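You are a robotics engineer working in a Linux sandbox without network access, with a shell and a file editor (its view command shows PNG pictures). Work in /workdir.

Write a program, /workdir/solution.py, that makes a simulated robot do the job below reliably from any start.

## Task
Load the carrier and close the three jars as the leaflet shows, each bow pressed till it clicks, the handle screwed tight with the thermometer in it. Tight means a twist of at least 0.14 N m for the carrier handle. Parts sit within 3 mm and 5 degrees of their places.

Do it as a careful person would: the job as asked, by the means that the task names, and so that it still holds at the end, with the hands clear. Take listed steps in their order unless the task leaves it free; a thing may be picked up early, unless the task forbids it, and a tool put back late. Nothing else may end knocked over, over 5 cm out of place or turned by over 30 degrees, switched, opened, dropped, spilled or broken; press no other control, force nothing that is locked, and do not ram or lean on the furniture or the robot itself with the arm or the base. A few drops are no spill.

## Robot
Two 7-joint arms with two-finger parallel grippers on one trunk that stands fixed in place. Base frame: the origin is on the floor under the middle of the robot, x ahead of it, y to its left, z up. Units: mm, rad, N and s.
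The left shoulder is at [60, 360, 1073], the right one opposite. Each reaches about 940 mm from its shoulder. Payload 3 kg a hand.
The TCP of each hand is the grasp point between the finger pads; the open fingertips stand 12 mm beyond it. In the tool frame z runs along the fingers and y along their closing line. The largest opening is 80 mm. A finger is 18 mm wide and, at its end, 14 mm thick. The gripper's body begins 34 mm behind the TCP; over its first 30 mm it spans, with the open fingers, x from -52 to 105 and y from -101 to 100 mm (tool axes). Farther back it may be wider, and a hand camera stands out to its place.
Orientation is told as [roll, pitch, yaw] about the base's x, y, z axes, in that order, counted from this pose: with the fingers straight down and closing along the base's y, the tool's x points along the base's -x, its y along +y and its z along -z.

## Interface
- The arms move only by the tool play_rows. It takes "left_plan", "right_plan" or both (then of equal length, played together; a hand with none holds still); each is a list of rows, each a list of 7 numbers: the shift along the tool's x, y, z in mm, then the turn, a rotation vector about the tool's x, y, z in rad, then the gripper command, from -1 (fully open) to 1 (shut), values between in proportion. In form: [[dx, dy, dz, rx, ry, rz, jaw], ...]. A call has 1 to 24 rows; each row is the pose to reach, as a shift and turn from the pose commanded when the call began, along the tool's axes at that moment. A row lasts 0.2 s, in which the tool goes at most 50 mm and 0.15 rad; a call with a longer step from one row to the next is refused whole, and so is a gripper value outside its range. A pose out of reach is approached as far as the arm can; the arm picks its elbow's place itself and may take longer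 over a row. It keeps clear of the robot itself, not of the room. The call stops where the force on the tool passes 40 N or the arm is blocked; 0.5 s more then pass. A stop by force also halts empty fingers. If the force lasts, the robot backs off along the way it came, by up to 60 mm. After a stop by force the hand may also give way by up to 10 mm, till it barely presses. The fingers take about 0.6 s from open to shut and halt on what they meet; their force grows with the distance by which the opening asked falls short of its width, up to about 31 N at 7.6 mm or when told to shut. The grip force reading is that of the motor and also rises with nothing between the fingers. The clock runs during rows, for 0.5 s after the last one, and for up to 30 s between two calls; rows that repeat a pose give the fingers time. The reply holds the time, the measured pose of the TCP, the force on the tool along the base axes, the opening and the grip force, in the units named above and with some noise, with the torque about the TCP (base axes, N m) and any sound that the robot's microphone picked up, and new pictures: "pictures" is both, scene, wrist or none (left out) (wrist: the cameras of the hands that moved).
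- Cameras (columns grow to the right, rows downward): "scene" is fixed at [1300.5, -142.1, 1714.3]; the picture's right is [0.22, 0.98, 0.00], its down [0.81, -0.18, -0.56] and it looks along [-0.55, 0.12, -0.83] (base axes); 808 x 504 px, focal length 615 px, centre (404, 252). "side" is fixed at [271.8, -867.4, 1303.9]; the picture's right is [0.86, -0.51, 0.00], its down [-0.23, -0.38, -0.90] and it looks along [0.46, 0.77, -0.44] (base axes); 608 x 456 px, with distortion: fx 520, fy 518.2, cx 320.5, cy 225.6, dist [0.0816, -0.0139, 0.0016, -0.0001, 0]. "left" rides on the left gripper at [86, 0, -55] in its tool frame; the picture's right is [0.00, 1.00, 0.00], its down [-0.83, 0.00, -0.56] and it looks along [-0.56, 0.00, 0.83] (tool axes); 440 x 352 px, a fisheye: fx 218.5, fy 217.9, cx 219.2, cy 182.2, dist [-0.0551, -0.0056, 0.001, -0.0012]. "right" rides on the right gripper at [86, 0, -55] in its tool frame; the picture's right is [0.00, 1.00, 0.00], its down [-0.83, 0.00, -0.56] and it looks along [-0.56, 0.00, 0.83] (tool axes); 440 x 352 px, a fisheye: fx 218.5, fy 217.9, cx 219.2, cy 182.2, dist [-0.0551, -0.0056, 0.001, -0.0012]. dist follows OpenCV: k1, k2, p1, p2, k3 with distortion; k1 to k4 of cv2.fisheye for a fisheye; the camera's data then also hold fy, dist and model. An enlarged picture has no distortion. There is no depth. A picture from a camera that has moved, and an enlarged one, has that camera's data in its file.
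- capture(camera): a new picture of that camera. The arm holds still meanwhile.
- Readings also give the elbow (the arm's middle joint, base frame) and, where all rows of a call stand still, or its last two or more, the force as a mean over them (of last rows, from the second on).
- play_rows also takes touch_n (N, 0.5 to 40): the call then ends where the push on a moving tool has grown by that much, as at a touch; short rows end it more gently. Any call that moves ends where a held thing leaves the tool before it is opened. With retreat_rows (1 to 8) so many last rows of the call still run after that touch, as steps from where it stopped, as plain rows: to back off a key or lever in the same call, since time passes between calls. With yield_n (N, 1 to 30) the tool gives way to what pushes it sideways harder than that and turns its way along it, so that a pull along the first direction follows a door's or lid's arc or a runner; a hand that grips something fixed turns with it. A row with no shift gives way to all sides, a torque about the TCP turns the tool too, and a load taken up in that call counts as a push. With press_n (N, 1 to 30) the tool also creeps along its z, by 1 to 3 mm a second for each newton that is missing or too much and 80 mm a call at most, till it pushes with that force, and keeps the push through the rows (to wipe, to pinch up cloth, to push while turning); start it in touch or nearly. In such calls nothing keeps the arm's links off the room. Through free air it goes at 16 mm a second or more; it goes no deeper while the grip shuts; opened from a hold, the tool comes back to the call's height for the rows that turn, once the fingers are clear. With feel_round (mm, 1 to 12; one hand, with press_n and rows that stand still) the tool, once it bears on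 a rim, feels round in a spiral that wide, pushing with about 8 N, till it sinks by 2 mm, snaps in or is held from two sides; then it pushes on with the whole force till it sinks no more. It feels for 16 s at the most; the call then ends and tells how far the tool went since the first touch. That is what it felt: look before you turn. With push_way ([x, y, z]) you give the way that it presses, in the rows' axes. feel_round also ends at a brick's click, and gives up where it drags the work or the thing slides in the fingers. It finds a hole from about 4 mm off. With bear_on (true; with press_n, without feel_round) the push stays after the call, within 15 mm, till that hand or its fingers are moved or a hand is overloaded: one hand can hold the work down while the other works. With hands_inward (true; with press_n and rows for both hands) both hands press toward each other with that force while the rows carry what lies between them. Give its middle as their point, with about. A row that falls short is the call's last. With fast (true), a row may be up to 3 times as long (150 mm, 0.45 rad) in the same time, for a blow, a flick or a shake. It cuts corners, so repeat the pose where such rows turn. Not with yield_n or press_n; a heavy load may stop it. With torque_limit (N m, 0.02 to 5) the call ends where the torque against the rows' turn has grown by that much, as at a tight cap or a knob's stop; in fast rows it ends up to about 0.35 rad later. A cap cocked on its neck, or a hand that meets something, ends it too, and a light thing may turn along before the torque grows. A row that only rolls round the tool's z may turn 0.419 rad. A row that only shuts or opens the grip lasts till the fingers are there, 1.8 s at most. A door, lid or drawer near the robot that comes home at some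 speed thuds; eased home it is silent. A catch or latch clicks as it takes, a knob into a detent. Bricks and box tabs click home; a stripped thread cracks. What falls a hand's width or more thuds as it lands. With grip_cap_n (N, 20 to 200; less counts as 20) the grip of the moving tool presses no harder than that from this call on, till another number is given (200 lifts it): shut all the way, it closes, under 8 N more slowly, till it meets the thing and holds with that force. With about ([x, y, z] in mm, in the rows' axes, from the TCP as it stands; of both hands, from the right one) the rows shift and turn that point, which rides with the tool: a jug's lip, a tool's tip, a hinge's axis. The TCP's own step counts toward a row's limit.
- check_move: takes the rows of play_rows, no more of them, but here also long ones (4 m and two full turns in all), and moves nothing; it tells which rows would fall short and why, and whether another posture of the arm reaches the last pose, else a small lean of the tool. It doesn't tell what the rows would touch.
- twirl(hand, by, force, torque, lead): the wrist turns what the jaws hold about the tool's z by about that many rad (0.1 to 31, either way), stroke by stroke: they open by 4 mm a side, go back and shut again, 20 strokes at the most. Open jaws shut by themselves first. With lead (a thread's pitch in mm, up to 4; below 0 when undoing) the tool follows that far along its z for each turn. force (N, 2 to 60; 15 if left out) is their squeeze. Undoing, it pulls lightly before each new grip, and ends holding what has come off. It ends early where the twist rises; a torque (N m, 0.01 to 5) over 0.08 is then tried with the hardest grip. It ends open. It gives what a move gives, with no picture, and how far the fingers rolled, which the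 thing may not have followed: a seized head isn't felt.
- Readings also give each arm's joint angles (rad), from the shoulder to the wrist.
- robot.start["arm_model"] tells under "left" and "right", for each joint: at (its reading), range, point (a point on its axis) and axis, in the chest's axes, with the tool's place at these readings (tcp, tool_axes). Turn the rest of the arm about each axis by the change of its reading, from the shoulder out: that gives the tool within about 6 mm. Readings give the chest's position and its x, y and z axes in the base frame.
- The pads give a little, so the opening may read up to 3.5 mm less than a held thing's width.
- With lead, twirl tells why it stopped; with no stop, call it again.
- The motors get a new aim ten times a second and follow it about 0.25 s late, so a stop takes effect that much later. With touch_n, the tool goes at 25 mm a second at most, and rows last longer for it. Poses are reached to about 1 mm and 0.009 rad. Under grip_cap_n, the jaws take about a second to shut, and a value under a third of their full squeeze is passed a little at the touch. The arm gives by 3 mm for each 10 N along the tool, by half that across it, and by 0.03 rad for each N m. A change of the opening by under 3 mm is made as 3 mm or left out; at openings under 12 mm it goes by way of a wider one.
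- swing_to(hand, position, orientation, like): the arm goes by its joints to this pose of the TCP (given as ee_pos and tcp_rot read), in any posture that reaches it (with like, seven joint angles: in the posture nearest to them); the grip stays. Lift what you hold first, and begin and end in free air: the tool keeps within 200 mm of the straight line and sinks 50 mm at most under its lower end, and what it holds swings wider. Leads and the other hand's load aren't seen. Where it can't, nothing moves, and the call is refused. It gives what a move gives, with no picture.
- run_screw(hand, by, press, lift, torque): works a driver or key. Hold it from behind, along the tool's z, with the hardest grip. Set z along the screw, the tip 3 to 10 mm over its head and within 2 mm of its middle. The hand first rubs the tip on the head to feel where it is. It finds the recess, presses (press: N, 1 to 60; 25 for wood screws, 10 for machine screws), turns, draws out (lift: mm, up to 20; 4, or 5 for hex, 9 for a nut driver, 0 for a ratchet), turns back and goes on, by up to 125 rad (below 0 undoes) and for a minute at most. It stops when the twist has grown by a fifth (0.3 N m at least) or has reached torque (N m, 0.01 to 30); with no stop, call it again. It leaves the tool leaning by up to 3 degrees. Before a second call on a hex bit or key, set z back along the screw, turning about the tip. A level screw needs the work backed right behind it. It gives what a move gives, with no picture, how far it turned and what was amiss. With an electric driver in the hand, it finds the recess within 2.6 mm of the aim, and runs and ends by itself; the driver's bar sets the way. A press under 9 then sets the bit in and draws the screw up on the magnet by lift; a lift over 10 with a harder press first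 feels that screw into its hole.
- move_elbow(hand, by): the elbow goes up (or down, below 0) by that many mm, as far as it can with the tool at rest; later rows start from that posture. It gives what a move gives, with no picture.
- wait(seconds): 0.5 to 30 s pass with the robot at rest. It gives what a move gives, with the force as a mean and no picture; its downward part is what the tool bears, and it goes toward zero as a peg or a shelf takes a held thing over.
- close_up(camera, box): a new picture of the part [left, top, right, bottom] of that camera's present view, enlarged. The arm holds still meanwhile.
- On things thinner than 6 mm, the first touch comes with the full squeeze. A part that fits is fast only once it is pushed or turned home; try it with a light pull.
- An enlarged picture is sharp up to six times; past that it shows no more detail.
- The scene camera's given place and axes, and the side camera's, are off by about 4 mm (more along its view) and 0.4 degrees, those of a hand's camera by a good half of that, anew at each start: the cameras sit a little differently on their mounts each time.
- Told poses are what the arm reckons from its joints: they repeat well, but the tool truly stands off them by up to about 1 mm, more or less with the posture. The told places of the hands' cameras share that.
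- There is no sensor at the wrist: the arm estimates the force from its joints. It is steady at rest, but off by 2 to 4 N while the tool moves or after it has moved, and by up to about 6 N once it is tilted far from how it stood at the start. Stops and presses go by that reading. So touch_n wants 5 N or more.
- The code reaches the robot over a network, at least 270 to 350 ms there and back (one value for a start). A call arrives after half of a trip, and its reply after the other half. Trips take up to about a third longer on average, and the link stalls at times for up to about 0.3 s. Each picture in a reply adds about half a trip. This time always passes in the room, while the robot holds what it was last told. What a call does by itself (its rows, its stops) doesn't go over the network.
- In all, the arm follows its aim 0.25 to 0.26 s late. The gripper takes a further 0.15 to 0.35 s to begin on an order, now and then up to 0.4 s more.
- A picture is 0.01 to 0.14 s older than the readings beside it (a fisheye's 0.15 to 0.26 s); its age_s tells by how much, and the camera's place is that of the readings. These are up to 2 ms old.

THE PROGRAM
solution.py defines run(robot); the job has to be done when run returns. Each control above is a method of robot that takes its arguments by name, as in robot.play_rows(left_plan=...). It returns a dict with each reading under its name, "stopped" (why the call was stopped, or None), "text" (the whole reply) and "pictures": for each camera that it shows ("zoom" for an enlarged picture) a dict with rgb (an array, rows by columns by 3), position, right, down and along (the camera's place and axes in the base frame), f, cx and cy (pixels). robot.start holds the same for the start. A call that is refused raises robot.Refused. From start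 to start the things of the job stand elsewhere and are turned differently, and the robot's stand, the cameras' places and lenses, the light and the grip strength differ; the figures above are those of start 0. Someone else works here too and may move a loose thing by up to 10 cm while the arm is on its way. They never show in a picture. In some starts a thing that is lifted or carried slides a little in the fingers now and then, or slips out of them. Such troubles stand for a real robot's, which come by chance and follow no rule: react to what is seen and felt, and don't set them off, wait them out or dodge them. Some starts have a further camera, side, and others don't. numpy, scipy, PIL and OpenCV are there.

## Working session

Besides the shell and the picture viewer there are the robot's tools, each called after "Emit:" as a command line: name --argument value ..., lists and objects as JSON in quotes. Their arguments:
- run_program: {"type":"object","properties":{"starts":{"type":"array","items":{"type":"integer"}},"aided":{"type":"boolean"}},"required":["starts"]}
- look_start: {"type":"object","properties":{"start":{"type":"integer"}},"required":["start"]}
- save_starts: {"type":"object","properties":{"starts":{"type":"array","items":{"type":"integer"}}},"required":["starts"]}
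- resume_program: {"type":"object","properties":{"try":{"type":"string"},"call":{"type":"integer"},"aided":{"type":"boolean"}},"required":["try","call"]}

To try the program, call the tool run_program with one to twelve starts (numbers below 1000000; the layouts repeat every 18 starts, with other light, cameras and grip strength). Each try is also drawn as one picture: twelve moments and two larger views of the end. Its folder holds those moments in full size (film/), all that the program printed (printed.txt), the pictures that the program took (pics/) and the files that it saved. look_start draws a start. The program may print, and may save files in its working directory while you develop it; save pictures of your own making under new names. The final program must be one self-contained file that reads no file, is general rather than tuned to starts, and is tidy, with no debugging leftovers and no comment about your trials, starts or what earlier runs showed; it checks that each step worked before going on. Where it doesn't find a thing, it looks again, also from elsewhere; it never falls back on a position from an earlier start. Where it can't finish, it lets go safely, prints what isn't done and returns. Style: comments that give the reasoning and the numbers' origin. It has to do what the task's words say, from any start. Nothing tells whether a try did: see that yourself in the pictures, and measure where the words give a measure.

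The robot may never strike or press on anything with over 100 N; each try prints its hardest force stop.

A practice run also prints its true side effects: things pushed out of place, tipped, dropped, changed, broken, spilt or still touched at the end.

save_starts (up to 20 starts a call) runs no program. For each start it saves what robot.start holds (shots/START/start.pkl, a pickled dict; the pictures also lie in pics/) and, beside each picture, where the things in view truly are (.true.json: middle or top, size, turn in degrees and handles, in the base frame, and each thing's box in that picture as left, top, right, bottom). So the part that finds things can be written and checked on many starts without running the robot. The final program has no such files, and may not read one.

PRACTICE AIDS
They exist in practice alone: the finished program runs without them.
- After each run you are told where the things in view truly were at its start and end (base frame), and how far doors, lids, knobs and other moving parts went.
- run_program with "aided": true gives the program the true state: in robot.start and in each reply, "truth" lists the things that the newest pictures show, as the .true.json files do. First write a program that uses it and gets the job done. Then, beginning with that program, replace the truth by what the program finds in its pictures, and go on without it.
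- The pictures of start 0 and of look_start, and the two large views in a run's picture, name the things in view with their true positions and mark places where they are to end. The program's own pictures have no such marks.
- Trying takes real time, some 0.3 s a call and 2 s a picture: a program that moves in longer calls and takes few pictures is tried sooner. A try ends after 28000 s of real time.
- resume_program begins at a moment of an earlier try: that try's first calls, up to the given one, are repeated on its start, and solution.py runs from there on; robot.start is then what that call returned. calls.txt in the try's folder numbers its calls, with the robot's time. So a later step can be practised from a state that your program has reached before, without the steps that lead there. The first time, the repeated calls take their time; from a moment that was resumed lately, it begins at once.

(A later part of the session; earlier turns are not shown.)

```bash
cd /workdir; cat src/p1_geom.py src/p2_shapes.py
```

```text
import itertools
from dataclasses import dataclass, field
from functools import lru_cache

import cv2
import numpy as np
from scipy.spatial import cKDTree
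from scipy.spatial.transform import Rotation

# ---------------------------------------------------------------- geometry

DEG = np.pi / 180
EX, EY, UP = np.eye(3)


def turn(vector):
    """The rotation matrix of a rotation vector."""
    return Rotation.from_rotvec(vector).as_matrix()


def turn_of(matrix):
    """The rotation vector of a rotation matrix."""
    return Rotation.from_matrix(matrix).as_rotvec()


def unit(v):
    return v / np.maximum(np.linalg.norm(v, axis=-1, keepdims=True), 1e-9)


def wrap(angle, period=2 * np.pi):
    return (angle + period / 2) % period - period / 2


def heading(v):
    return np.arctan2(v[1], v[0])


def level(angle):
    """The level unit vector with this heading."""
    return np.array([np.cos(angle), np.sin(angle), 0.0])


def apart(a, b):
    """The level distance between two points."""
    return float(np.hypot(a[0] - b[0], a[1] - b[1]))


def grid(*ticks):
    """All combinations of the ticks, one to a row."""
    return np.stack(np.meshgrid(*ticks, indexing="ij"), -1).reshape(-1, len(ticks))


def angle_between(R, S):
    """The angle of the turn from one orientation to another."""
    return np.arccos(np.clip(((R * S).sum() - 1) / 2, -1, 1))


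def from_stretch(points, a, b):
    """The level distances of the points from the stretch a-b."""
    way, offsets = (b - a)[:2], points[:, :2] - a[:2]
    share = np.clip(offsets @ way / max(way @ way, 1e-9), 0, 1)
    return np.linalg.norm(offsets - share[:, None] * way, axis=1)


def shortest_turn(a, b):
    """The smallest rotation vector that takes direction a to direction b."""
    axis = np.cross(a, b)
    return unit(axis) * np.arctan2(np.linalg.norm(axis), a @ b)


class Pose:
    """A place and an orientation (columns: the axes); a @ b chains them."""

    def __init__(self, p=(0, 0, 0), R=np.eye(3)):
        self.p, self.R = np.array(p, float), np.array(R, float)

    def __matmul__(self, other):
        return Pose(self.p + self.R @ other.p, self.R @ other.R)

    def __call__(self, points):
        return np.asarray(points, float) @ self.R.T + self.p

    def inv(self):
        return Pose(-self.R.T @ self.p, self.R.T)

    def local(self, points):
        return (np.asarray(points, float) - self.p) @ self.R

    def moved(self, shift):
        return Pose(self.p + shift, self.R)

    def raised(self, height):
        return self.moved(height * UP)

    def turned(self, vector, about):
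        R = turn(vector)
        return Pose(about + R @ (self.p - about), R @ self.R)


class Box:
    """A box by its middle, its size and its axes."""

    def __init__(self, middle, size, R=np.eye(3)):
        self.pose, self.half = Pose(middle, R), np.array(size, float) / 2

    def cross(self, pose, points, ways, margin):
        """For rays point + t way: the t at which each enters and leaves the solid, grown by the margin."""
        frame = pose @ self.pose
        d = ways @ frame.R
        return self.span(frame.local(points), np.where(np.abs(d) < 1e-4, 1e-4, d), margin)

    def span(self, a, d, margin):
        half = np.maximum(self.half + margin, 0.01)
        t0, t1 = (-half - a) / d, (half - a) / d
        return np.minimum(t0, t1).max(1), np.maximum(t0, t1).min(1)

    def skin(self, step):
        """Points on the surface, at most `step` apart."""
        points = grid(*[np.linspace(-1, 1, int(np.ceil(2 * h / step)) + 1) for h in self.half])
        return self.pose(points[np.abs(points).max(1) == 1] * self.half)


class Cylinder(Box):
    """A cylinder along z, from z0 to z1."""

    def __init__(self, radius, z0, z1, at=(0, 0)):
        super().__init__((at[0], at[1], (z0 + z1) / 2), (2 * radius, 2 * radius, z1 - z0))

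    def span(self, a, d, margin):
        radius, _, half = np.maximum(self.half + margin, 0.01).T
        dd, ad = (d[:, :2] ** 2).sum(1), (a[:, :2] * d[:, :2]).sum(1)
        gap = ad ** 2 - dd * ((a[:, :2] ** 2).sum(1) - radius ** 2)
        root = np.sqrt(np.maximum(gap, 0))
        t0, t1 = (-half - a[:, 2]) / d[:, 2], (half - a[:, 2]) / d[:, 2]
        enter = np.maximum((-ad - root) / dd, np.minimum(t0, t1))
        return np.where(gap > 0, enter, np.inf), np.minimum((root - ad) / dd, np.maximum(t0, t1))

    def skin(self, step):
        radius, _, half = self.half
        rows = np.linspace(-half, half, int(np.ceil(2 * half / step)) + 1)
        return self.pose(np.vstack([circle(radius, z, step=step)[0] for z in rows]))


def hidden(points, eye, screens, margin):
    """Which of the points lie behind one of the (pose, solid) pairs, each grown by the margin."""
    hit = np.zeros(len(points), bool)
    for pose, solid in screens:
        enter, leave = solid.cross(pose, points, eye - points, margin)
        hit |= np.maximum(enter, 0) < np.minimum(leave, 1)
    return hit


def circle(radius, z, at=(0, 0), step=2.0):
    """Points and tangents along a circle about z."""
    a = np.linspace(0, 2 * np.pi, max(12, int(2 * np.pi * radius / step)), endpoint=False)
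    c, s = np.cos(a), np.sin(a)
    return np.stack([at[0] + radius * c, at[1] + radius * s, z + 0 * a], 1), np.stack([-s, c, 0 * a], 1)


def line(a, b, step=2.0):
    """Points and tangents along a straight edge."""
    a, b = np.array(a, float), np.array(b, float)
    n = max(1, round(np.linalg.norm(b - a) / step))
    return a + (b - a) * (np.arange(n)[:, None] + 0.5) / n, np.tile(unit(b - a), (n, 1))


# ---------------------------------------------------------------- the parts
# All sizes (mm) are measured in enlarged pictures. A part's frame is that of its place in the
# finished job: z points up and the origin is the point that it rests on.

TABLE = 740.5
WORK_X, WORK_Y = (500, 1010), (-700, 700)       # the part of the table that the arms reach
ROUND = 24                                      # a round part is gripped and placed at so many turns about its axis


@dataclass(eq=False)
class Shape:
    name: str
    count: int                                  # how many of them there are
    symmetry: int                               # it looks the same at so many turns about z
    solids: list                                # what a hand must keep clear of
    edges: list = field(default_factory=list)   # what shows in a picture wherever it is seen from
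    walls: list = field(default_factory=list)   # (radius, z0, z1) of round walls that show two flanks
    opaque: list = None                         # what hides its edges; the solids, unless it is glass or hollow

    def __post_init__(self):
        if self.opaque is None:
            self.opaque = self.solids
        self.spins = [Pose(R=R) for R in round_turns(self.symmetry)]
        self.skins = [solid.skin(6) for solid in self.solids]
        self.skin = np.vstack(self.skins)
        self.middle = (self.skin.min(0) + self.skin.max(0)) / 2
        self.radius = np.linalg.norm(self.skin - self.middle, axis=1).max()

    def spun_like(self, pose, R):
        """Of the poses that look the same as this one, that which is turned most like R."""
        return min((pose @ spin for spin in self.spins), key=lambda spun: angle_between(spun.R, R))

    def askew(self, a, b):
        """The angle between two poses, as far as it shows."""
        if self.symmetry == ROUND:
            return np.linalg.norm(shortest_turn(a.R[:, 2], b.R[:, 2]))
        return angle_between(self.spun_like(a, b.R).R, b.R)


def round_turns(count):
    return [turn(UP * 2 * np.pi * k / count) for k in range(count)]


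def rectangle(x0, x1, y, z, step):
    corners = [(x0, -y, z), (x1, -y, z), (x1, y, z), (x0, y, z)]
    return [line(corners[i - 1], corners[i], step) for i in range(4)]


def bow_shape():
    """A strip 12 wide and 1.2 thick: feet with hooks, legs, shoulders, and a hump in the middle."""
    half = [(31.33, -24.3), (29.56, -22.6), (30.78, -20.4), (30.74, -0.96), (28.35, 1.18),
            (11.06, 0), (7.58, 2.85), (7.57, 11.84), (5.15, 14.35)]
    path = np.array([(x, 0, z) for x, z in half] + [(-x, 0, z) for x, z in half[::-1]])
    strip, edges = [], [line(end - 6 * EY, end + 6 * EY, 1.5) for end in path[[0, -1]]]
    for a, b in zip(path, path[1:]):
        along = unit(b - a)
        out = np.cross(along, EY)
        strip.append(Box((a + b) / 2, (np.linalg.norm(b - a), 12, 1.2), np.column_stack([along, EY, out])))
        edges += [line(a + shift, b + shift, 1.5) for shift in grid([-6, 6], [-0.6, 0.6]) @ (EY, out)]
    return Shape("bow", 3, 2, [Box((0, 0, -11.4), (64, 12, 26.4)), Box((0, 0, 8), (16.4, 12, 14))], edges, opaque=strip)


CUPS = [56 * level(a * DEG) for a in (90, 210, 330)]
PLATE = 92
CARRIER = Shape(
    "carrier", 1, 3,
    [Cylinder(PLATE, 0, 5), Cylinder(12, 5, 13), Cylinder(4, 13, 23)] + [Cylinder(32.5, 5, 20, c) for c in CUPS],
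    [circle(PLATE, 5, step=3), circle(12, 13)] + [circle(r, 20, c, 4) for c in CUPS for r in (30.5, 32.5)])
JAR = Shape(
    "jar", 3, ROUND, [Cylinder(26.3, 0, 63), Cylinder(29.2, 63, 67), Cylinder(22, 67, 76)],
    [circle(19.45, 73, step=1), circle(26, 60), circle(29.2, 67, step=4)], [(26, 20, 60)],
    [Cylinder(26, 3, 60), Cylinder(22.7, 60, 63), Cylinder(19.4, 60, 73)])
RING = Shape(
    "ring", 3, ROUND, [Cylinder(29, 0, 3)], [circle(r, z) for r in (23.05, 29) for z in (0, 3)],
    opaque=[Box(R @ (26, 0, 1.5), (5.6, 10, 3), R) for R in round_turns(16)])
LID = Shape(
    "lid", 3, ROUND, [Cylinder(28.7, 0, 13)],
    [circle(28.7, 6.1), circle(27, 12.2), circle(16.5, 12), circle(19.6, 12), circle(23.2, 6, step=4),
     circle(28.7, 0, step=4)], opaque=[])
BOW = bow_shape()
HANDLE = Shape(
    "handle", 1, ROUND, [Cylinder(12, 0, 12), Cylinder(8, 12, 104), Cylinder(15.6, 105, 129)],
    [circle(12, 0), circle(12, 12), circle(15.5, 106, step=3), circle(15.6, 128), circle(5.3, 130)],
    [(12, 0, 12), (7.8, 12, 104), (15.6, 106, 128)])
THERMOMETER = Shape(
    "thermometer", 1, ROUND, [Cylinder(2.7, 2, 70), Cylinder(21, 71.5, 82)],
    [circle(21, 72), circle(21, 82), line((-1, 0, 0), (1, 0, 0))], [(2.7, 4, 70), (21, 72, 82)])
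BOARD = Shape(
    "board", 1, 1, [Box((0, 0, 4), (220, 280, 8)), Cylinder(12, 8, 50, (60, 60)), Cylinder(3.5, 8, 21, (60, -60))]
    + [Box((x, 0, 12.5), (6, 260, 9)) for x in (-73, -37)],
    rectangle(-110, 110, 140, 8, 6) + rectangle(-76, -70, 130, 17, 12) + rectangle(-40, -34, 130, 17, 12)
    + [circle(12, 50, (60, 60))])
# An A3 sheet that leans back by 27 degrees, with 8 mm to spare at each side; x points away from the reader.
LEAFLET = Shape("leaflet", 1, 1, [Box(turn(EY * 27 * DEG) @ (30, 0, 149), (60, 436, 298), turn(EY * 27 * DEG))])

# Colours as ranges of log(red / green), log(blue / green) and log(green), each less the table's.
# Wet fruit can glare white, so its range takes in steel.
COLOURS = {
    "table": ((-0.08, -0.08, -9), (0.05, 0.06, 9)),
    "fruit": ((0.14, -9, -0.9), (9, 0.2, 9)),
    "rubber": ((0.6, -9, -9), (9, 0.1, 9)),
    "glass": ((0.02, 0.02, 0.1), (0.3, 0.3, 9)),
    "steel": ((0.04, -0.04, -9), (0.36, 0.3, 9)),
    "black": ((0.05, 0.03, -9), (0.4, 0.4, -0.12)),
    "wood": ((0.26, -0.35, -9), (0.6, -0.03, 9)),
}


@dataclass
class Lying:
    """One way in which a loose part may lie, and how it is searched for."""
    marks: list         # (colour, point of the part)
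    height: float       # of the first mark over the table
    rests: list         # its orientations at heading 0
    headings: range     # to try, in degrees
    loose: tuple        # how far a pose of the search may be off, as for refine
    match: float        # the least share of its outline that has to show
    step: float = 3.0


def on_side(rise):
    """Lying with its y up and its top end raised by so many degrees."""
    return turn(EX * (90 - rise) * DEG)


def ring_of(colour, radius, z, count=5):
    return [(colour, R @ (0, -radius, z)) for R in round_turns(count)]


def marks_of(colour, *points):
    return [(colour, point) for point in points]


# The parts that are easiest to tell come first; what they cover is left out of the later searches.
# Each part's first way is the usual one, the others come about by a fall.
UPRIGHT, UPSIDE_DOWN = [np.eye(3)], [on_side(-90)]
LYING = {
    CARRIER: [Lying([("steel", (0, 0, 5))] + ring_of("steel", 75, 5, 3), 5, UPRIGHT, range(0, 120, 5),
                    (5, 5, 3, 0, 0, 5), 0.55)],
    BOARD: [Lying(marks_of("wood", (0, 0, 8), (-95, 90, 8), (-95, -90, 8)), 8, UPRIGHT, range(0, 360, 3),
                  (5, 5, 0, 0, 0, 3), 0.6, 6.0)],
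    RING: [Lying(ring_of("rubber", 26, 3), 16, UPRIGHT, range(1), (5, 5, 8, 0, 0, 0), 0.8)],
    JAR: [Lying([("fruit", (0, 0, 73))] + ring_of("fruit", 14, 73), 73, UPRIGHT, range(1), (5, 5, 3, 0, 0, 0), 0.55),
          Lying(marks_of("fruit", (0, 0, 35), (0, 0, 66), (0, 0, 10), (18, 0, 35), (-18, 0, 35)), 28, [on_side(2.7)],
                range(0, 360, 6), (5, 3, 5, 0, 5, 0), 0.45)],
    HANDLE: [Lying([("black", (0, 0, 117))] + marks_of("steel", (0, 0, 90), (0, 0, 50), (0, 0, 8)), 19, [on_side(2)],
                   range(0, 360, 3), (5, 5, 5, 4, 4, 0), 0.5),
             Lying(ring_of("black", 11, 128), 128, UPRIGHT, range(1), (5, 5, 5, 0, 0, 0), 0.55)],
    LID: [Lying([("glass", (0, 0, 9))] + ring_of("glass", 22, 9), 9, UPRIGHT, range(1), (5, 5, 3, 0, 0, 0), 0.45)],
    BOW: [Lying(marks_of("steel", (0, 6, 14.3), (30.8, 6, -18), (-30.8, 6, -18), (20, 6, 0.6), (-20, 6, 0.6)), 12,
                [on_side(0)], range(0, 360, 6), (5, 3, 5, 0, 5, 0), 0.48),
          Lying(marks_of("steel", (0, 0, 15), (16, 0, 1), (-16, 0, 1), (26, 0, 1), (-26, 0, 1)), 39.5,
                UPRIGHT, range(0, 180, 6), (5, 5, 3, 0, 0, 5), 0.55),
          Lying(marks_of("steel", (0, 0, 14), (16, 0, 0), (-16, 0, 0), (26, 0, 0), (-26, 0, 0)), 2,     # on its hump, or hump and shoulder
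                UPSIDE_DOWN + [turn(EY * 29 * DEG) @ on_side(-90)], range(0, 360, 6), (5, 5, 3, 0, 0, 5), 0.55)],
    THERMOMETER: [Lying(marks_of("steel", (0, 0, 50), (10, 18, 77), (-10, 18, 77), (0, 0, 30), (0, 0, 8)), 19,
                        [on_side(0), on_side(15)], range(0, 360, 5), (5, 5, 5, 6, 6, 0), 0.5),
                  Lying([("steel", (0, 0, 72))] + ring_of("steel", 15, 72), 10, UPSIDE_DOWN, range(1), (5, 5, 5, 0, 0, 0), 0.6)],
}
```

```bash
cd /workdir; cat src/p3_vision.py
```

```text
# ---------------------------------------------------------------- pictures


class View:
    """An enlarged picture (a plain pinhole one), with its edges."""

    BINS = 12

    def __init__(self, picture, camera):
        self.camera = camera
        self.f, self.centre = picture["f"], np.array([picture["cx"], picture["cy"]]) - 0.5
        self.rgb = cv2.GaussianBlur(picture["rgb"].astype(np.float32), (0, 0), 1.0)
        self.size = np.array(self.rgb.shape[1::-1])
        # The root evens out the contrast of edges in shadow and in light. The gradient is kept with
        # its angle doubled, so that dark on light counts like light on dark, in any colour.
        tone = np.sqrt(self.rgb + 8)
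        gx, gy = (cv2.Sobel(tone, cv2.CV_32F, *way, scale=1 / 8) for way in ((1, 0), (0, 1)))
        self.gradient = np.dstack([(gx * gx - gy * gy).sum(2), (2 * gx * gy).sum(2)])
        # Most pixels show no edge: their gradient is the grain of this camera.
        self.grain = max(np.sqrt(np.median(np.linalg.norm(self.gradient, axis=2))), 0.012)
        self.responses, self.masks = {}, {}

    def project(self, points):
        v = self.camera.local(points)
        return self.centre + self.f * v[..., :2] / np.maximum(v[..., 2:], 1)

    def inside(self, pixels, border=3):
        return ((pixels > border) & (pixels < self.size - 1 - border)).all(-1)

    def normals(self, points, tangents):
        n = unit(self.project(points + 0.1 * tangents) - self.project(points))
        return np.stack([-n[..., 1], n[..., 0]], -1)

    def scale(self, point):
        """Pixels to the millimetre at that point."""
        return self.f / max(self.camera.local(point)[2], 1)

    def lookup(self, image, pixels, *more):
        u, v = np.moveaxis(np.clip(np.rint(pixels), 0, self.size - 1).astype(int), -1, 0)
        return image[(v, u, *more)]

    def mask(self, colour):
        """Where the picture shows this colour. The table top, the greenest large area in view, is
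        the reference, which takes out the camera's cast and exposure."""
        if not self.masks:
            log = np.log(self.rgb + 4)
            tint = np.dstack([log[..., 0] - log[..., 1], log[..., 2] - log[..., 1], log[..., 1]])
            greyness = 2 * tint[..., 0] + tint[..., 1]
            tint -= np.median(tint[greyness < np.percentile(greyness, 5) + 0.12], axis=0)
            for name, (low, high) in COLOURS.items():
                self.masks[name] = cv2.inRange(tint, low, high)
        return self.masks[colour]

    def cover(self, outlines):
        """A mask of the convex hulls of these sets of points."""
        mask = np.zeros(self.rgb.shape[:2], np.uint8)
        for points in outlines:
            pixels = np.clip(self.project(points), -5000, 5000).astype(np.int32)
            cv2.fillConvexPoly(mask, cv2.convexHull(pixels), 1)
        return cv2.dilate(mask, np.ones((5, 5), np.uint8))

    def response(self, slack):
        """For each direction of edge: how clearly (0 to 1) one lies within `slack` pixels."""
        slack = max(1, round(slack))
        if slack not in self.responses:
            soft = self.gradient / (np.linalg.norm(self.gradient, axis=2, keepdims=True) + (4 * self.grain) ** 2)
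            disc = cv2.getStructuringElement(cv2.MORPH_ELLIPSE, (2 * slack + 1,) * 2)
            maps = [np.maximum(soft @ np.float32(level(2 * np.pi * k / self.BINS)[:2]), 0) ** 4
                    for k in range(self.BINS)]
            self.responses[slack] = np.dstack([cv2.GaussianBlur(cv2.dilate(m, disc), (0, 0), slack / 2) for m in maps])
        return self.responses[slack]

    def edges_near(self, pixels, normals, width):
        """Along each normal, the way in pixels to the nearest clear edge that runs across it (or nan)."""
        steps = np.arange(-np.ceil(width) - 1, np.ceil(width) + 1.1, 0.5)
        at = (pixels[:, None] + steps[:, None] * normals[:, None]).astype(np.float32)
        g = cv2.remap(self.gradient, at, None, cv2.INTER_CUBIC)
        nx, ny = normals.T[:, :, None]
        along = g[..., 0] * (nx * nx - ny * ny) + g[..., 1] * 2 * nx * ny
        e = np.sqrt(np.maximum(along, 0)) / self.grain
        a, b, c = e[:, :-2], e[:, 1:-1], e[:, 2:]
        peak = (b >= a) & (b > c) & (b > 2.5) & (along > 0.75 * np.linalg.norm(g, axis=2))[:, 1:-1]
        # A faint edge gives way to a strong one beside it, a far one to a near one.
        merit = peak * np.sqrt(b) * np.exp(-(steps[1:-1] / width) ** 2)
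        i, k = np.arange(len(e)), merit.argmax(1)
        a, b, c = a[i, k], b[i, k], c[i, k]
        offset = steps[k + 1] + 0.25 * (c - a) / np.maximum(2 * b - a - c, 1e-6)
        return np.where(merit[i, k] > 0, offset, np.nan)


def outline(view, shape, pose, screens=()):
    """The points and tangents (base frame) of the shape's edges that the camera can see, given the
    (pose, solid) pairs that may screen it."""
    eye = pose.local(view.camera.p)
    parts = list(shape.edges)
    for radius, z0, z1 in shape.walls:
        half = np.arccos(min(1.0, radius / max(np.hypot(eye[0], eye[1]), 1e-6)))
        for side in (-half, half):
            foot = radius * level(heading(eye) + side)
            parts.append(line(foot + z0 * UP, foot + z1 * UP, max(2, (z1 - z0) / 20)))
    points, tangents = (np.vstack(x) for x in zip(*parts))
    seen = ~hidden(points, eye, [(Pose(), s) for s in shape.opaque], -0.25)
    points, tangents = pose(points[seen]), tangents[seen] @ pose.R.T
    seen = ~hidden(points, view.camera.p, screens, 1.0)
    return points[seen], tangents[seen]


def rough_scores(view, shape, R, places, slack, screens=(), most=90):
    """How well the shape, turned by R, meets edges within `slack` mm at each of the places."""
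    middle = places.mean(0)
    points, tangents = outline(view, shape, Pose(middle, R), screens)
    if len(points) < 8:
        return np.zeros(len(places))
    some = np.linspace(0, len(points) - 1, min(most, len(points))).astype(int)
    points, normals = points[some], view.normals(points[some], tangents[some])
    bins = np.rint(np.arctan2(normals[:, 1], normals[:, 0]) / np.pi * view.BINS).astype(int) % view.BINS
    pixels = view.project(points + (places - middle)[:, None])
    shown = view.inside(pixels)
    found = view.lookup(view.response(slack * view.scale(middle)), pixels, bins) * shown
    return found.sum(1) / np.maximum(shown.sum(1), 0.8 * len(points))


@dataclass
class Fit:
    pose: Pose
    match: float = 0.0      # share of the visible outline that lies on edges of the picture
    shown: float = 0.0      # share of the outline that lies in the picture


def refine(view, shape, guess, loose, pivot, start, slack, screens=()):
    """Fit the outline to the picture's edges by Gauss-Newton steps with Tukey's weights. `loose` tells
    how far the guess may be off: along (mm) and about (degrees) its own three axes, at its point `pivot`."""
    pose, axes, scale = start, guess.R, view.scale(guess(shape.middle))
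    prior = 1 / (np.maximum(loose, 1e-3) * np.repeat([1, DEG], 3)) ** 2
    finest = max(1.5, 0.45 * scale)
    for width in np.geomspace(max(slack * scale, finest), finest, 5).tolist() + [finest]:
        points, tangents = outline(view, shape, pose, screens)
        shown = view.inside(view.project(points))
        if shown.sum() < 10:
            return Fit(pose)
        points, normals = points[shown], view.normals(points[shown], tangents[shown])
        offsets = view.edges_near(view.project(points), normals, width)
        good = np.isfinite(offsets)
        v = view.camera.local(points[good])
        n = normals[good]
        pull = np.column_stack([n, -(n * v[:, :2]).sum(1) / v[:, 2]]) * view.f / v[:, 2:] @ view.camera.R.T
        J = np.hstack([pull @ axes, np.cross(points[good] - pose(pivot), pull) @ axes])
        off = np.concatenate([(pose(pivot) - guess(pivot)) @ axes, turn_of(pose.R @ guess.R.T) @ axes])
        step = np.zeros(6)
        for _ in range(3):
            # Neighbouring points err alike, so each counts as if it were good to a millimetre only.
            w = np.maximum(1 - ((offsets[good] - J @ step) / (1.5 * width)) ** 2, 0) ** 2 / max(scale, 2) ** 2
            step = np.linalg.solve(J.T * w @ J + np.diag(prior), J.T * w @ offsets[good] - prior * off)
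        pose = pose.turned(axes @ step[3:], pose(pivot)).moved(axes @ step[:3])
    return Fit(pose, float((np.abs(offsets[good] - J @ step) < 0.7 * finest).sum() / len(points)), shown.mean())


def track(view, shape, guess, loose, pivot, screens):
    """Find the shape near the guess: first on grids that reach twice `loose` and get finer, which
    keeps the fit from locking on a neighbouring edge, then by refine, from there and from the guess."""
    lever = np.abs(np.vstack([points for points, _ in shape.edges]) - pivot).max() * DEG
    unit_mm = np.repeat([1, lever], 3)
    reach, best = 2 * np.array(loose, float) * unit_mm, guess
    while True:
        step = max(1.0, reach[:3].max() / 6, reach[3:].max() / 3.5)
        counts = (reach / step + 0.4).astype(int)
        ticks = [np.arange(-n, n + 1) * step / k for n, k in zip(counts, unit_mm)]
        shifts, tries = grid(*ticks[:3]) @ guess.R.T, []
        for angles in grid(*ticks[3:]):
            R = best.R @ turn(angles * DEG)
            places = best(pivot) - R @ pivot + shifts
            scores = rough_scores(view, shape, R, places, 0.6 * step, screens)
            tries.append((scores.max(), Pose(places[scores.argmax()], R)))
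        best = max(tries, key=lambda t: t[0])[1]
        if step == 1.0:
            fits = [refine(view, shape, guess, loose, pivot, start, 1.2, screens) for start in (guess, best)]
            return max(fits, key=lambda fit: fit.match)
        reach = np.minimum(reach, [1.7 * step] * 3 + [step] * 3)


def search(view, shape, lying, taken):
    """All fits of the shape, lying anywhere in a wide picture, whose colours are right.
    `taken` masks the parts of the picture that known things account for."""
    step = lying.step
    near = np.ones((2 * round(step * 0.8) + 1,) * 2, np.uint8)
    masks = {colour: cv2.dilate(view.mask(colour), near) for colour, _ in lying.marks}

    def with_colour(pivots, colour, offset):
        pixels = view.project(pivots + offset)
        return pivots[view.inside(pixels) & (view.lookup(masks[colour], pixels) > 0)]

    # The shape turns about its first mark. Flanks and slants depend on the line of sight, so the
    # places are tried in tiles of 120 mm.
    colour, pivot = lying.marks[0]
    pivots = with_colour(grid(np.arange(*WORK_X, step), np.arange(*WORK_Y, step), [TABLE + lying.height]), colour, 0)
    pivots = pivots[view.lookup(taken, view.project(pivots)) == 0]
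    tiles = (pivots[:, :2] // 120) @ (1, 100)
    turns = [turn(UP * angle * DEG) @ R for R in lying.rests for angle in lying.headings]
    tries = []
    for tile in np.unique(tiles):
        for R in turns:
            some = pivots[tiles == tile]
            for colour, point in lying.marks[1:]:
                some = with_colour(some, colour, R @ np.subtract(point, pivot))
            if len(some):
                places = some - R @ pivot
                scores = rough_scores(view, shape, R, places, 0.7 * step)
                tries += [(scores[i], Pose(places[i], R)) for i in np.argsort(-scores)[:60] if scores[i] > 0.45]
    tried, fits = [], []
    for _, pose in sorted(tries, key=lambda t: -t[0]):
        if len(tried) < 10 and all(apart(pose(shape.middle), other) > 3 * step for other in tried):
            tried.append(pose(shape.middle))
            fits.append(refine(view, shape, pose, lying.loose, shape.middle, pose, step))
    return fits
```

```bash
cd /workdir; cat src/p4_world.py
```

```text
# ---------------------------------------------------------------- what is known of the table


class Trouble(Exception):
    """A step didn't go as it should."""


class Thing:
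    """A part. Its pose is kept relative to what bears it: a hand, another part, or (None) the table."""

    def __init__(self, shape, pose):
        self.shape, self.base, self.offset = shape, None, pose

    def put(self, pose, base):
        self.base, self.offset = base, base.pose.inv() @ pose if base else pose

    @property
    def pose(self):
        return self.base.pose @ self.offset if self.base else self.offset

    @property
    def middle(self):
        return self.pose(self.shape.middle)

    @property
    def skin(self):
        return self.pose(self.shape.skin)

    def resembles(self, other):
        return (other.shape is self.shape and apart(self.middle, other.middle) < 15
                and self.shape.askew(self.pose, other.pose) < 20 * DEG)


class World:
    def __init__(self):
        self.things = []
        self.top = None         # the outline of the table top
        self.mirages = []       # things as a wide picture showed them and a close one didn't
        self.astray = []        # things that have left a hand or their place and are still to be looked for

    def all(self, shape):
        return [thing for thing in self.things if thing.shape is shape]

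    def lacks(self, shape):
        return len(self.all(shape)) < shape.count

    def screens(self, but):
        return [(thing.pose, solid) for thing in self.things if thing is not but for solid in thing.shape.solids]

    def room(self, points, margins, skip=(), floor=0.0):
        """How far the points can sink before one meets a thing, or the height `floor` over the table.
        Each point keeps its margin sideways. Below 0, they have to rise by that much."""
        room = points[:, 2].min() - TABLE - floor
        for thing in self.things:
            near = np.hypot(*(points - thing.middle)[:, :2].T) < thing.shape.radius + 1.5 * margins
            if thing not in skip and near.any():
                for solid in thing.shape.solids:
                    enter, leave = solid.cross(thing.pose, points[near], -UP[None], margins[near, None])
                    room = np.min(enter + margins[near], where=enter < leave, initial=room)
        return room

    def rests(self, thing, pose):
        """The poses near this one in which the thing would lie still, the nearest turn first. A single
        picture tells the height to several mm only, so the thing is set down on each level that is near."""
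        shape, found = thing.shape, []
        supports = ([thing], [other for other in self.things if other.shape is not BOARD], self.things)
        for R in (R for lying in LYING[shape] for R in lying.rests):
            spun = max((pose @ spin for spin in shape.spins), key=lambda spun: round(spun.R[2] @ R[2], 6))
            tilt = shortest_turn(spun.R @ R[2], UP)
            if np.linalg.norm(tilt) < 20 * DEG:
                flat = spun.turned(tilt, spun(shape.middle))
                drops = {round(self.room(flat(shape.skin), np.ones(len(shape.skin)), skip), 1) for skip in supports}
                found += [(np.linalg.norm(tilt), drop, flat.raised(-drop)) for drop in drops if abs(drop) < 10]
        return [rest for _, _, rest in sorted(found, key=lambda rest: rest[:2])]

    def inland(self, places):
        """How far each place lies inside the edge of the table."""
        return np.array([cv2.pointPolygonTest(self.top, (x, y), True) for x, y in places[:, :2].tolist()])

    def find_furniture(self, views):
        """The table top by its colour, and the leaflet by where it hides the far part of that."""
        xs, ys = np.arange(400.0, 1090, 5), np.arange(-800.0, 801, 5)
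        points = grid(ys, xs, [TABLE])[:, (1, 0, 2)]
        seen, green = np.zeros((2, len(points)), bool)
        for view in views:
            pixels = view.project(points)
            seen |= view.inside(pixels)
            green |= view.inside(pixels) & (view.lookup(view.mask("table"), pixels) > 0)
        seen, green = seen.reshape(len(ys), -1), green.reshape(len(ys), -1)
        green = cv2.morphologyEx(green.astype(np.uint8), cv2.MORPH_OPEN, np.ones((3, 3), np.uint8)) > 0
        self.top = cv2.convexHull(points[green.ravel(), :2].astype(np.float32))
        # Where the green ends early, it ends at the sheet's foot or at one of its sides. The foot
        # is the line through most of those ends.
        ends = np.array([(xs[row][-1], y) for y, row, shown in zip(ys, green, seen[:, -1])
                         if shown and row.any() and not row[-4:].any()]).reshape(-1, 2)
        lines = [(np.abs((ends - end) @ level(a)[:2]) < 5, a) for end in ends for a in np.arange(-40, 41) * DEG]
        on_foot, angle = max(lines, key=lambda line: line[0].sum(), default=(np.zeros(0), 0))
        self.things = [thing for thing in self.things if thing.shape is not LEAFLET]
        if on_foot.sum() >= 30:
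            foot = ends[on_foot]
            self.things.append(Thing(LEAFLET, Pose((*(foot[0] + foot[-1]) / 2, TABLE), turn(angle * UP))))

    def sightings(self, views, shape, ways, but=None):
        """Where the pictures seem to show such a part, lying in one of these ways and not known yet; the best first.
        What is cut off by a picture's border matches more easily, so it ranks lower."""
        known = [thing.pose(skin) for thing in self.things if thing.shape is not BOARD and thing is not but
                 for skin in thing.shape.skins]
        fits = [fit for lying in ways for view in views
                for fit in search(view, shape, lying, view.cover(known)) if fit.match >= lying.match]
        return sorted(fits, key=lambda fit: -fit.match * fit.shown)

    def find_parts(self, views, shapes, fallen=True):
        """Search wide pictures for those of these parts that are missing."""
        for shape in filter(self.lacks, shapes):
            for fit in self.sightings(views, shape, LYING[shape] if fallen else LYING[shape][:1]):
                thing = Thing(shape, fit.pose)
                known_already = any(apart(thing.middle, other.middle) < 30 for other in self.all(shape))
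                refuted = sum(thing.resembles(mirage) for mirage in self.mirages) >= 2
                if self.lacks(shape) and self.inland(thing.middle[None])[0] > 0 and not known_already and not refuted:
                    thing.put((self.rests(thing, fit.pose) + [fit.pose])[0], None)
                    self.things.append(thing)

    def refute(self, thing):
        """A close look has shown that the thing doesn't lie where it was thought to."""
        self.mirages.append(Thing(thing.shape, thing.pose))
        self.astray.append(thing)
```

```bash
cd /workdir; cat src/p5_arm.py src/p6_grasps.py
```

```text
# ---------------------------------------------------------------- the arms

DOWN = np.diag([-1.0, 1.0, -1.0])       # the tool's axes at roll, pitch and yaw 0
CAMERA = Pose((86, 0, -55), np.column_stack([EY, unit(np.array([-0.826, 0, -0.564])), unit(np.array([-0.564, 0, 0.826]))]))
PALM = [Box((0, 0, -67), (64, 204, 66)), Box((-42, 0, -67), (20, 60, 66))]
CAMERA_BOX = Box((68, 0, -56), (74, 50, 40))
BODY_POINTS = np.vstack([solid.skin(16) for solid in PALM + [CAMERA_BOX]])
# From the arm's model: the wrist's centre lies 207 mm up the tool and 88 mm towards the shoulder,
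# and the stretched arm puts it 719 mm from there. 6 mm are kept in hand.
WRIST_BACK, WRIST_ASIDE, STRETCH = 207, 88, 713
# A hand travels this high over the table, which clears a jar (76) that someone has moved.
TRAVEL_FLOOR = 78
TRAVEL_GAP = 10
# Joint angles with the elbow up and in the plane of the arm, and the last joint in the middle of its range.
EASY_POSTURE = [0, 0.3, 0, 1.9, 0, 1.0, -0.8]


def fingers(opening):
    return [solid for side in (-1, 1) for solid in (
        Box((0, side * (opening / 2 + 7), -3), (18, 14, 30)), Box((0, side * (opening / 2 + 14), -24), (22, 26, 24)))]


@lru_cache(maxsize=None)
def finger_points(opening):
    return np.vstack([solid.skin(7) for solid in fingers(opening)])


def lean_of(pose):
    """The angle between the fingers and straight down."""
    return np.arccos(np.clip(-pose.R[2, 2], -1, 1))


class Link:
    """The robot, with its latest readings."""

    def __init__(self, robot):
        self.robot, self.readings = robot, dict(robot.start)

    def call(self, name, **arguments):
        try:
            reply = getattr(self.robot, name)(**arguments)
        except self.robot.Refused as refusal:
            raise Trouble(f"{name} was refused: {refusal}") from None
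        self.readings.update(reply)
        return reply


class Arm:
    def __init__(self, link, world, name):
        self.link, self.world, self.name = link, world, name
        self.side = 1 if name == "left" else -1
        self.shoulder = np.add(link.readings["chest position"], link.readings["arm_model"][name]["point"][0])
        # Far enough out for the upper arm to lean forward: while it stands upright, the posture drifts.
        self.home = Pose((620, 540 * self.side, 1000), turn(-self.side * np.pi / 2 * UP) @ DOWN)
        self.aim = self.pose        # the pose that the robot was last told to hold; rows count from it
        self.opening = 80           # as last told; 0 while it grips
        self.lens = Pose()          # where the camera truly is, seen from its told place
        self.load = self.grasp = None
        self.tries = 0              # how often the load has been brought to its place since it was gripped

    def reading(self, name):
        return self.link.readings[f"{self.name}_{name}"]

    @property
    def pose(self):
        return Pose(self.reading("ee_pos"), Rotation.from_euler("xyz", self.reading("tcp_rot")).as_matrix() @ DOWN)

    # -- what the arm can do

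    def wrist(self, pose):
        """The wrist's centre, and the direction from the tool's axis to it."""
        z = pose.R[:, 2]
        on_axis = pose.p - WRIST_BACK * z
        inward = self.shoulder - on_axis
        aside = unit(inward - z * (inward @ z))
        return on_axis + WRIST_ASIDE * aside, aside

    def stretch(self, pose):
        return np.linalg.norm(self.wrist(pose)[0] - self.shoulder)

    def twist(self, pose):
        """How far the last joint stands from the middle of its range, which lies 45 degrees off."""
        x, y, _ = self.wrist(pose)[1] @ pose.R
        return wrap(np.arctan2(y, x) + self.side * 45 * DEG)

    def reaches(self, pose):
        """The last joint has 164 degrees either way, of which 150 are used."""
        return self.stretch(pose) < STRETCH and abs(self.twist(pose)) < 150 * DEG

    def hull(self, pose, opening, margin):
        """Points on the outside of hand, wrist and forearm, and the margin that each needs sideways.
        Wrist and forearm are about 120 mm thick: points 60 mm under their axis stand for them."""
        wrist = self.wrist(pose)[0]
        axis = [pose((0, 0, -130)), pose((0, 0, -WRIST_BACK)), wrist, wrist + 100 * unit(self.shoulder - wrist)]
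        groups = [(pose(finger_points(opening)), margin), (pose(BODY_POINTS), margin + 6), (axis - 60 * UP, margin + 60)]
        return np.vstack([points for points, _ in groups]), np.concatenate([np.full(len(p), m, float) for p, m in groups])

    def room(self, pose, opening, margin, skip=()):
        return self.world.room(*self.hull(pose, opening, margin), skip)

    def travel_height(self, poses, opening):
        """The least height of the TCP at which hand and load clear all things at each of these poses."""
        flats = [pose.raised(-pose.p[2]) for pose in poses]
        points, margins = (np.concatenate(x) for x in zip(*(self.hull(flat, opening, 16) for flat in flats)))
        room = self.world.room(points, margins, [self.load], TRAVEL_FLOOR)
        if self.load:
            points = np.vstack([(flat @ self.load.offset)(self.load.shape.skin[::3]) for flat in flats])
            room = min(room, self.world.room(points, np.full(len(points), 16.0), [self.load], TRAVEL_FLOOR / 2))
        return TRAVEL_GAP - room

    def span(self):
        """The gap between the fingers, whether they are open or grip."""
        return self.opening or round(self.reading("gripper_width"))

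    # -- moving

    def split(self, pose):
        """The orientation as a yaw, counted so that a sweep stays in the last joint's range, and a lean."""
        lean = shortest_turn(-UP, pose.R[:, 2])
        yawed = turn(-lean) @ pose.R @ DOWN
        middle = heading(pose.p - self.shoulder) - self.side * 45 * DEG
        return middle + wrap(heading(yawed[:, 0]) - middle), lean @ yawed

    def way(self, a, b, step):
        """Poses from a (left out) to b, a row apart. What is gripped upright stays so all along.
        Where a turning, leaning hand would get out of reach, the way bends towards the shoulder."""
        (yaw_a, lean_a), (yaw_b, lean_b) = self.split(a), self.split(b)
        turning = abs(yaw_b - yaw_a) + np.linalg.norm(lean_b - lean_a)
        limit = max(STRETCH, self.stretch(a), self.stretch(b))

        def at(t):
            R = turn((yaw_a + t * (yaw_b - yaw_a)) * UP) @ turn(lean_a + t * (lean_b - lean_a)) @ DOWN
            pose = Pose(a.p + t * (b.p - a.p), R)
            return pose.moved(1.1 * max(0, self.stretch(pose) - limit) * level(heading(self.shoulder - pose.p)))

        for count in itertools.count(int(np.ceil(max(np.linalg.norm(b.p - a.p) / step, turning / 0.13, 1)))):
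            poses = [at(t) for t in np.arange(count + 1) / count]
            if np.linalg.norm(np.diff([pose.p for pose in poses], axis=0), axis=1).max() < 1.1 * step:
                return poses[1:]

    def follow(self, poses, **stops):
        """Play the poses as rows. Tells whether one of the stops that were asked for ended them."""
        for first in range(0, len(poses), 20):      # 20 rows turn by less than half a turn
            rows = [[*self.aim.local(pose.p).tolist(), *turn_of(self.aim.R.T @ pose.R).tolist(), 1 - self.opening / 40]
                    for pose in poses[first:first + 20]]
            reply = self.link.call("play_rows", **{f"{self.name}_plan": rows}, **stops)
            self.aim = poses[first + len(rows) - 1]
            give = np.linalg.norm(self.reading("wrist_force"))      # a stretched arm gives by up to 0.7 mm a newton
            short = np.linalg.norm(self.pose.p - self.aim.p) > 10 + give or angle_between(self.pose.R, self.aim.R) > 0.1
            if reply["stopped"] or short or "press_n" in stops:
                self.aim = self.pose
            self.check_hold(reply["stopped"])
            if reply["stopped"] and stops and "passed its limit" not in reply["stopped"]:
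                return True
            if reply["stopped"] or short and "press_n" not in stops:
                raise Trouble(reply["stopped"] or f"the {self.name} arm fell short")
        return False

    def glide(self, *corners):
        """Go through free air. Each corner is played twice, so that the arm doesn't cut it."""
        poses = []
        for a, b in zip((self.aim, *corners), corners):
            if np.linalg.norm(b.p - a.p) > 0.05 or angle_between(a.R, b.R) > 0.002:
                poses += poses[-1:] + self.way(a, b, 25 if self.load else 40)
        if poses:
            self.follow(poses)
            # After a stop the aim is known from one reading only, and the servo leaves that about
            # 0.5 mm off. So each free move corrects the aim by a part of what it misses.
            miss = self.pose.p - self.aim.p
            share = 0.3 if np.linalg.norm(miss) < 2 else 1.0
            self.aim = self.aim.turned(share * turn_of(self.pose.R @ self.aim.R.T), self.aim.p).moved(share * miss)

    def settle(self, goal):
        """Glide to the goal, and again till the reading lies within 0.5 mm of it."""
        for _ in range(4):
            self.glide(goal)
            if np.linalg.norm(self.pose.p - goal.p) < 0.5:
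                break

    def travel(self, goal):
        """Go up, across, and down as near to the goal as is safe without feeling the way."""
        height = self.travel_height([self.aim] + self.way(self.aim, goal, 25), self.span())
        lowest = self.travel_height([goal], self.span())
        self.glide(*(pose.raised(max(0, z - pose.p[2])) for pose, z in ((self.aim, height), (goal, height), (goal, lowest))))

    def feel(self, goal, force, step):
        """Go to the goal unless something is touched on the way; tells whether it was.
        The stop comes 0.25 s late, so the step sets how hard the touch gets."""
        return self.follow(self.way(self.aim, goal, step), touch_n=force)

    def withdraw(self):
        """Draw the open fingers back along their length."""
        self.glide(self.aim @ Pose((0, 0, -60)))

    def park(self):
        if np.linalg.norm(self.aim.p - self.home.p) > 5:
            self.travel(self.home)

    def straighten(self):
        """A leaning hand leaves the elbow out at the side, from where joints run into their stops.
        Raise it again, and if that doesn't do, swing into the usual posture."""
        if abs(self.reading("joint angles")[2]) > 1:
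            self.park()
            self.link.call("move_elbow", hand=self.name, by=300)
            if abs(self.reading("joint angles")[2]) > 1:
                self.link.call("swing_to", hand=self.name, position=self.home.p.tolist(), like=EASY_POSTURE,
                               orientation=Rotation.from_matrix(self.home.R @ DOWN).as_euler("xyz").tolist())
            self.aim = self.pose

    # -- the gripper

    def open(self, opening):
        if opening != self.opening:
            self.opening = opening
            self.follow([self.aim])

    def grip(self, thing, grasp):
        """Shut the fingers, and take the thing as the load if their gap is its width."""
        self.open(0)
        if abs(self.reading("gripper_width") - grasp.width) > 3.5:
            self.open(grasp.opening)
            raise Trouble(f"the {self.name} hand missed the {thing.shape.name}")
        self.load, self.grasp, self.tries = thing, grasp, 0
        thing.put(thing.shape.spun_like(thing.pose, self.pose.R @ grasp.pose.R.T), self)
        # The pads square and centre it.
        spot, across = thing.offset(grasp.spot), thing.offset.R @ grasp.across
        thing.offset = thing.offset.turned(shortest_turn(across, EY), spot).moved(-spot[1] * EY)

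    def check_hold(self, stopped):
        if self.load and ("left the tool" in (stopped or "") or self.reading("gripper_width") < self.grasp.width - 3.5):
            self.world.astray.append(self.load)
            self.release()
            raise Trouble(f"the {self.world.astray[-1].shape.name} slipped from the {self.name} hand")

    def release(self, opening=None):
        thing, self.load = self.load, None
        if thing and thing.base is self:
            thing.put(thing.pose, None)
        self.open(opening or self.grasp.opening)

    # -- the camera

    def screens(self, own_camera):
        return [(self.pose, solid) for solid in fingers(self.span()) + PALM + ([] if own_camera else [CAMERA_BOX])]

    def snap(self, box):
        picture = self.link.call("close_up", camera=self.name, box=box)["pictures"]["zoom"]
        axes = Rotation.from_matrix(np.column_stack([picture[k] for k in ("right", "down", "along")])).as_matrix()
        return View(picture, Pose(picture["position"], axes) @ self.lens)

    def look(self, points):
        """An enlarged picture of the square of the fisheye (f 218.5, k1 -0.055, 440 x 352) that shows the points."""
        v = (self.pose @ CAMERA).local(points)
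        angle = np.arctan2(np.linalg.norm(v[:, :2], axis=1), v[:, 2])[:, None]
        pixels = np.clip((219, 182) + 218.5 * angle * (1 - 0.055 * angle ** 2) * unit(v[:, :2]), (70, 30), (370, 330))
        half = max(np.ptp(pixels, axis=0).max() / 2, 37)        # 74 px are enlarged six times
        middle = np.clip((pixels.min(0) + pixels.max(0)) / 2, half, np.array((440, 352)) - half)
        return self.snap(np.rint([*(middle - half), *(middle + half)]).astype(int).tolist())

# ---------------------------------------------------------------- grasps and seats
# A part is put in its place from above, with a PLACE grasp. Bows, handle and thermometer lie on
# their sides: one hand picks them up with a GIVE grasp and holds them out to the other. Where reach
# or room allow neither, a MOVE grasp first takes the part to a free spot.

PLACE, GIVE, MOVE = range(3)


@dataclass(eq=False)
class Grasp:
    role: int
    pose: Pose          # of the tool, in the part's frame
    spot: np.ndarray    # the point of the part between the pads
    across: np.ndarray  # the line along which they come to hold it
    width: float        # of the part there
    opening: int
    play: float         # how much higher the hand may stay, to keep `gap` over what lies below
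    gap: float
    cost: float


def pad_point(depth, angle):
    """The point of a leaning pad that is to meet a part's spot. The pad gets lowest with one corner,
    so a flat part (depth 8 or more) is taken with the middle of what reaches down beside it."""
    pad = grid(np.linspace(-9, 9, 37), [0], np.linspace(-12, 12, 49))
    low = pad @ turn(EY * angle * DEG)[2]
    return pad[low >= low.max() - 2 * (12 - depth)].mean(0) if depth >= 8 else depth * UP


def grasps(shape, role, spots, closing, along, width, opening, depth, play, lean=0, gap=1.5):
    """Grasps at these spots (best first), which lie `depth` beyond the TCP: either way round, and
    leaning by up to `lean` degrees about the closing line, which adds about 3.5 mm of reach a degree.
    A far, thin part may also be met 22 degrees askew, as it turns into line when the fingers shut."""
    found, edges = [], np.vstack([points for points, _ in shape.edges])
    stances = [(angle, skew) for angle in range(-lean, lean + 1, 10) for skew in (0, -22, 22)
               if skew == 0 or abs(angle) >= 40 and width < 30]
    for (rank, spot), y, (angle, skew) in itertools.product(enumerate(np.array(spots, float)), (closing, -closing), stances):
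        R = turn(along * skew * DEG) @ np.column_stack([np.cross(y, along), y, along]) @ turn(EY * angle * DEG)
        pose, wide = Pose(spot - R @ pad_point(depth, angle), R), opening + (12 if skew else 0)
        # A leaning hand must not come down on the part itself.
        if angle == 0 or not hidden(edges, 1e4 * along, [(pose, solid) for solid in fingers(wide) + PALM], 1.5).any():
            # A giving hand has to keep its camera out of the taking hand's way.
            keeps_role = abs(angle) <= 10 if role == PLACE else angle == 0 and y is closing
            cost = 10 * rank + abs(angle) + 3 * abs(skew)
            found.append(Grasp(role if keeps_role else MOVE, pose, spot, y, width, wide, play, gap, cost))
    return found


def both(x, z):
    return [(x, 0, z), (-x, 0, z)]


def on_axis(*heights):
    return [(0, 0, z) for z in heights]


GRASPS = {shape: [grasp for family in families for grasp in grasps(shape, *family)] for shape, families in {
    # role, spots, closing line, way of the fingers, width, opening, depth, play, lean, gap
    # By the wall of a cup, on the side away from the stud.
    CARRIER: [(MOVE, [CUPS[0] + 31 * level(a) + 16 * UP], level(a), -UP, 4, 20, 9, 0) for a in np.arange(0, 181, 30) * DEG],
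    JAR: [(PLACE, on_axis(50), EY, -UP, 57, 76, 7, 4, 50),                             # the flange
          (GIVE, on_axis(26), EX, -EY, 52, 76, 3, 4, 50)],                             # the belly
    # By its wall, so that it stays round, and with the fingertips no lower than the ring itself.
    RING: [(PLACE, [(0, 26, 1.5)], EY, -UP, 6, 20, 10.5, 1.5, 50, 0.3)],
    LID: [(PLACE, on_axis(4), EY, -UP, 56, 74, 10, 1.5, 50),
          (MOVE, [(13, 0, 4)], EY, -UP, 54, 74, 10, 1.5, 50)],                          # short of its middle
    BOW: [(PLACE, [(0, 0, 9)], EX, -UP, 15, 32, 6.5, 1, 50),                            # the hump, from above
          (GIVE, [(0, 0, -11)], EX, -EY, 62.5, 78, 8, 3, 50),                           # across both legs
          (MOVE, [(0, 0, 13), (0, 0, 16)], EX, -EY, 15, 28, 8, 3, 50),                  # across the hump
          (MOVE, both(30.8, -14) + both(30.8, -19), EX, -EY, 2, 16, 8, 3, 50),          # one leg
          (MOVE, both(30, -11.3) + both(34, -11.3), UP, -EY, 26, 40, 8, 3, 50),         # one leg, lengthwise
          (MOVE, both(19.3, 0.6), UP, -EY, 2, 16, 8, 3, 10),                            # one shoulder
          (MOVE, both(22, 1), EY, -UP, 12, 28, 5, 2, 50),                               # one shoulder, from above
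          (MOVE, both(30.8, -17), EX, UP, 2, 22, 4, 2, 50),                             # one leg, upside down
          (MOVE, both(30.8, -17), EY, UP, 12, 28, 4, 2, 50)],                           # the same by its edges
    HANDLE: [(PLACE, [(0, 0, 117)], EY, -UP, 31, 50, 5, 2),                             # the knob
             (GIVE, on_axis(70, 52, 86, 32), EX, -EY, 15, 32, 4, 4, 50),                # the shaft
             (MOVE, on_axis(117), EX, -EY, 31, 48, 4, 4, 50),                           # the knob, from the side
             (MOVE, on_axis(6), EX, -EY, 24, 40, 6, 2, 50),                             # the foot
             (MOVE, [(0, 13.5, 117.5)], UP, -EY, 25, 42, 8.5, 1, 50)],                  # the knob's ends
    THERMOMETER: [(PLACE, on_axis(77), EY, -UP, 42, 60, 3, 2),                          # the dial's rim
                  (GIVE, on_axis(48, 34, 20), EX, -EY, 5, 22, 5, 4, 40),                # the stem
                  (MOVE, on_axis(22, 12), EX, -EY, 5, 22, 9, 3, 50),                    # the stem, just over the table
                  (MOVE, on_axis(77), EX, -EY, 42, 60, 4, 4, 60),                       # the rim, from the side
                  (MOVE, [(0, 13, 77)], UP, -EY, 11, 28, 5, 4, 50),                     # the dial's faces
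                  (MOVE, on_axis(25), EX, unit(UP - 0.8 * EY), 5, 30, 4, 2, 10)],       # the stem, upside down
}.items()}

# How far off a part's pose may be (as for refine) when it lies anyhow, and when it has slid in the
# fingers (about the tool's axes: the pads leave x and z free).
ANYHOW = (4, 4, 4, 6, 6, 6)
IN_HAND = (2, 1, 2, 1.5, 2.5, 1.5)


def at_rest(shape, pose):
    """How far off the pose of a resting part may be. Long parts may lie with one end on the board."""
    vertical, long = np.abs(pose.R[2]) > 0.7, shape in (HANDLE, THERMOMETER)
    return np.concatenate([np.where(vertical, 0.5 + long, 4), np.where(vertical, 4, 4 * long)])


@dataclass(eq=False)
class Seat:
    shape: Shape
    pose: Pose          # in the carrier's frame
    entry: float        # how far over its seat the part first meets what guides it
    thing: Thing = None
    fastened: bool = False  # whether the bow has clicked, or the handle got tight


THREAD = 5      # the handle comes to rest so far over its seat, where its thread begins


def seats():
    """The leaflet's steps in their order. It shows all three bows lying the same way."""
    stacks = [Seat(shape, Pose(cup + z * UP), entry)
              for shape, z, entry in ((JAR, 5, 15), (RING, 72, 9), (LID, 75, 6), (BOW, 88.5, 25)) for cup in CUPS]
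    return stacks + [Seat(HANDLE, Pose(13 * UP), 10), Seat(THERMOMETER, Pose(73 * UP), 70)]
```

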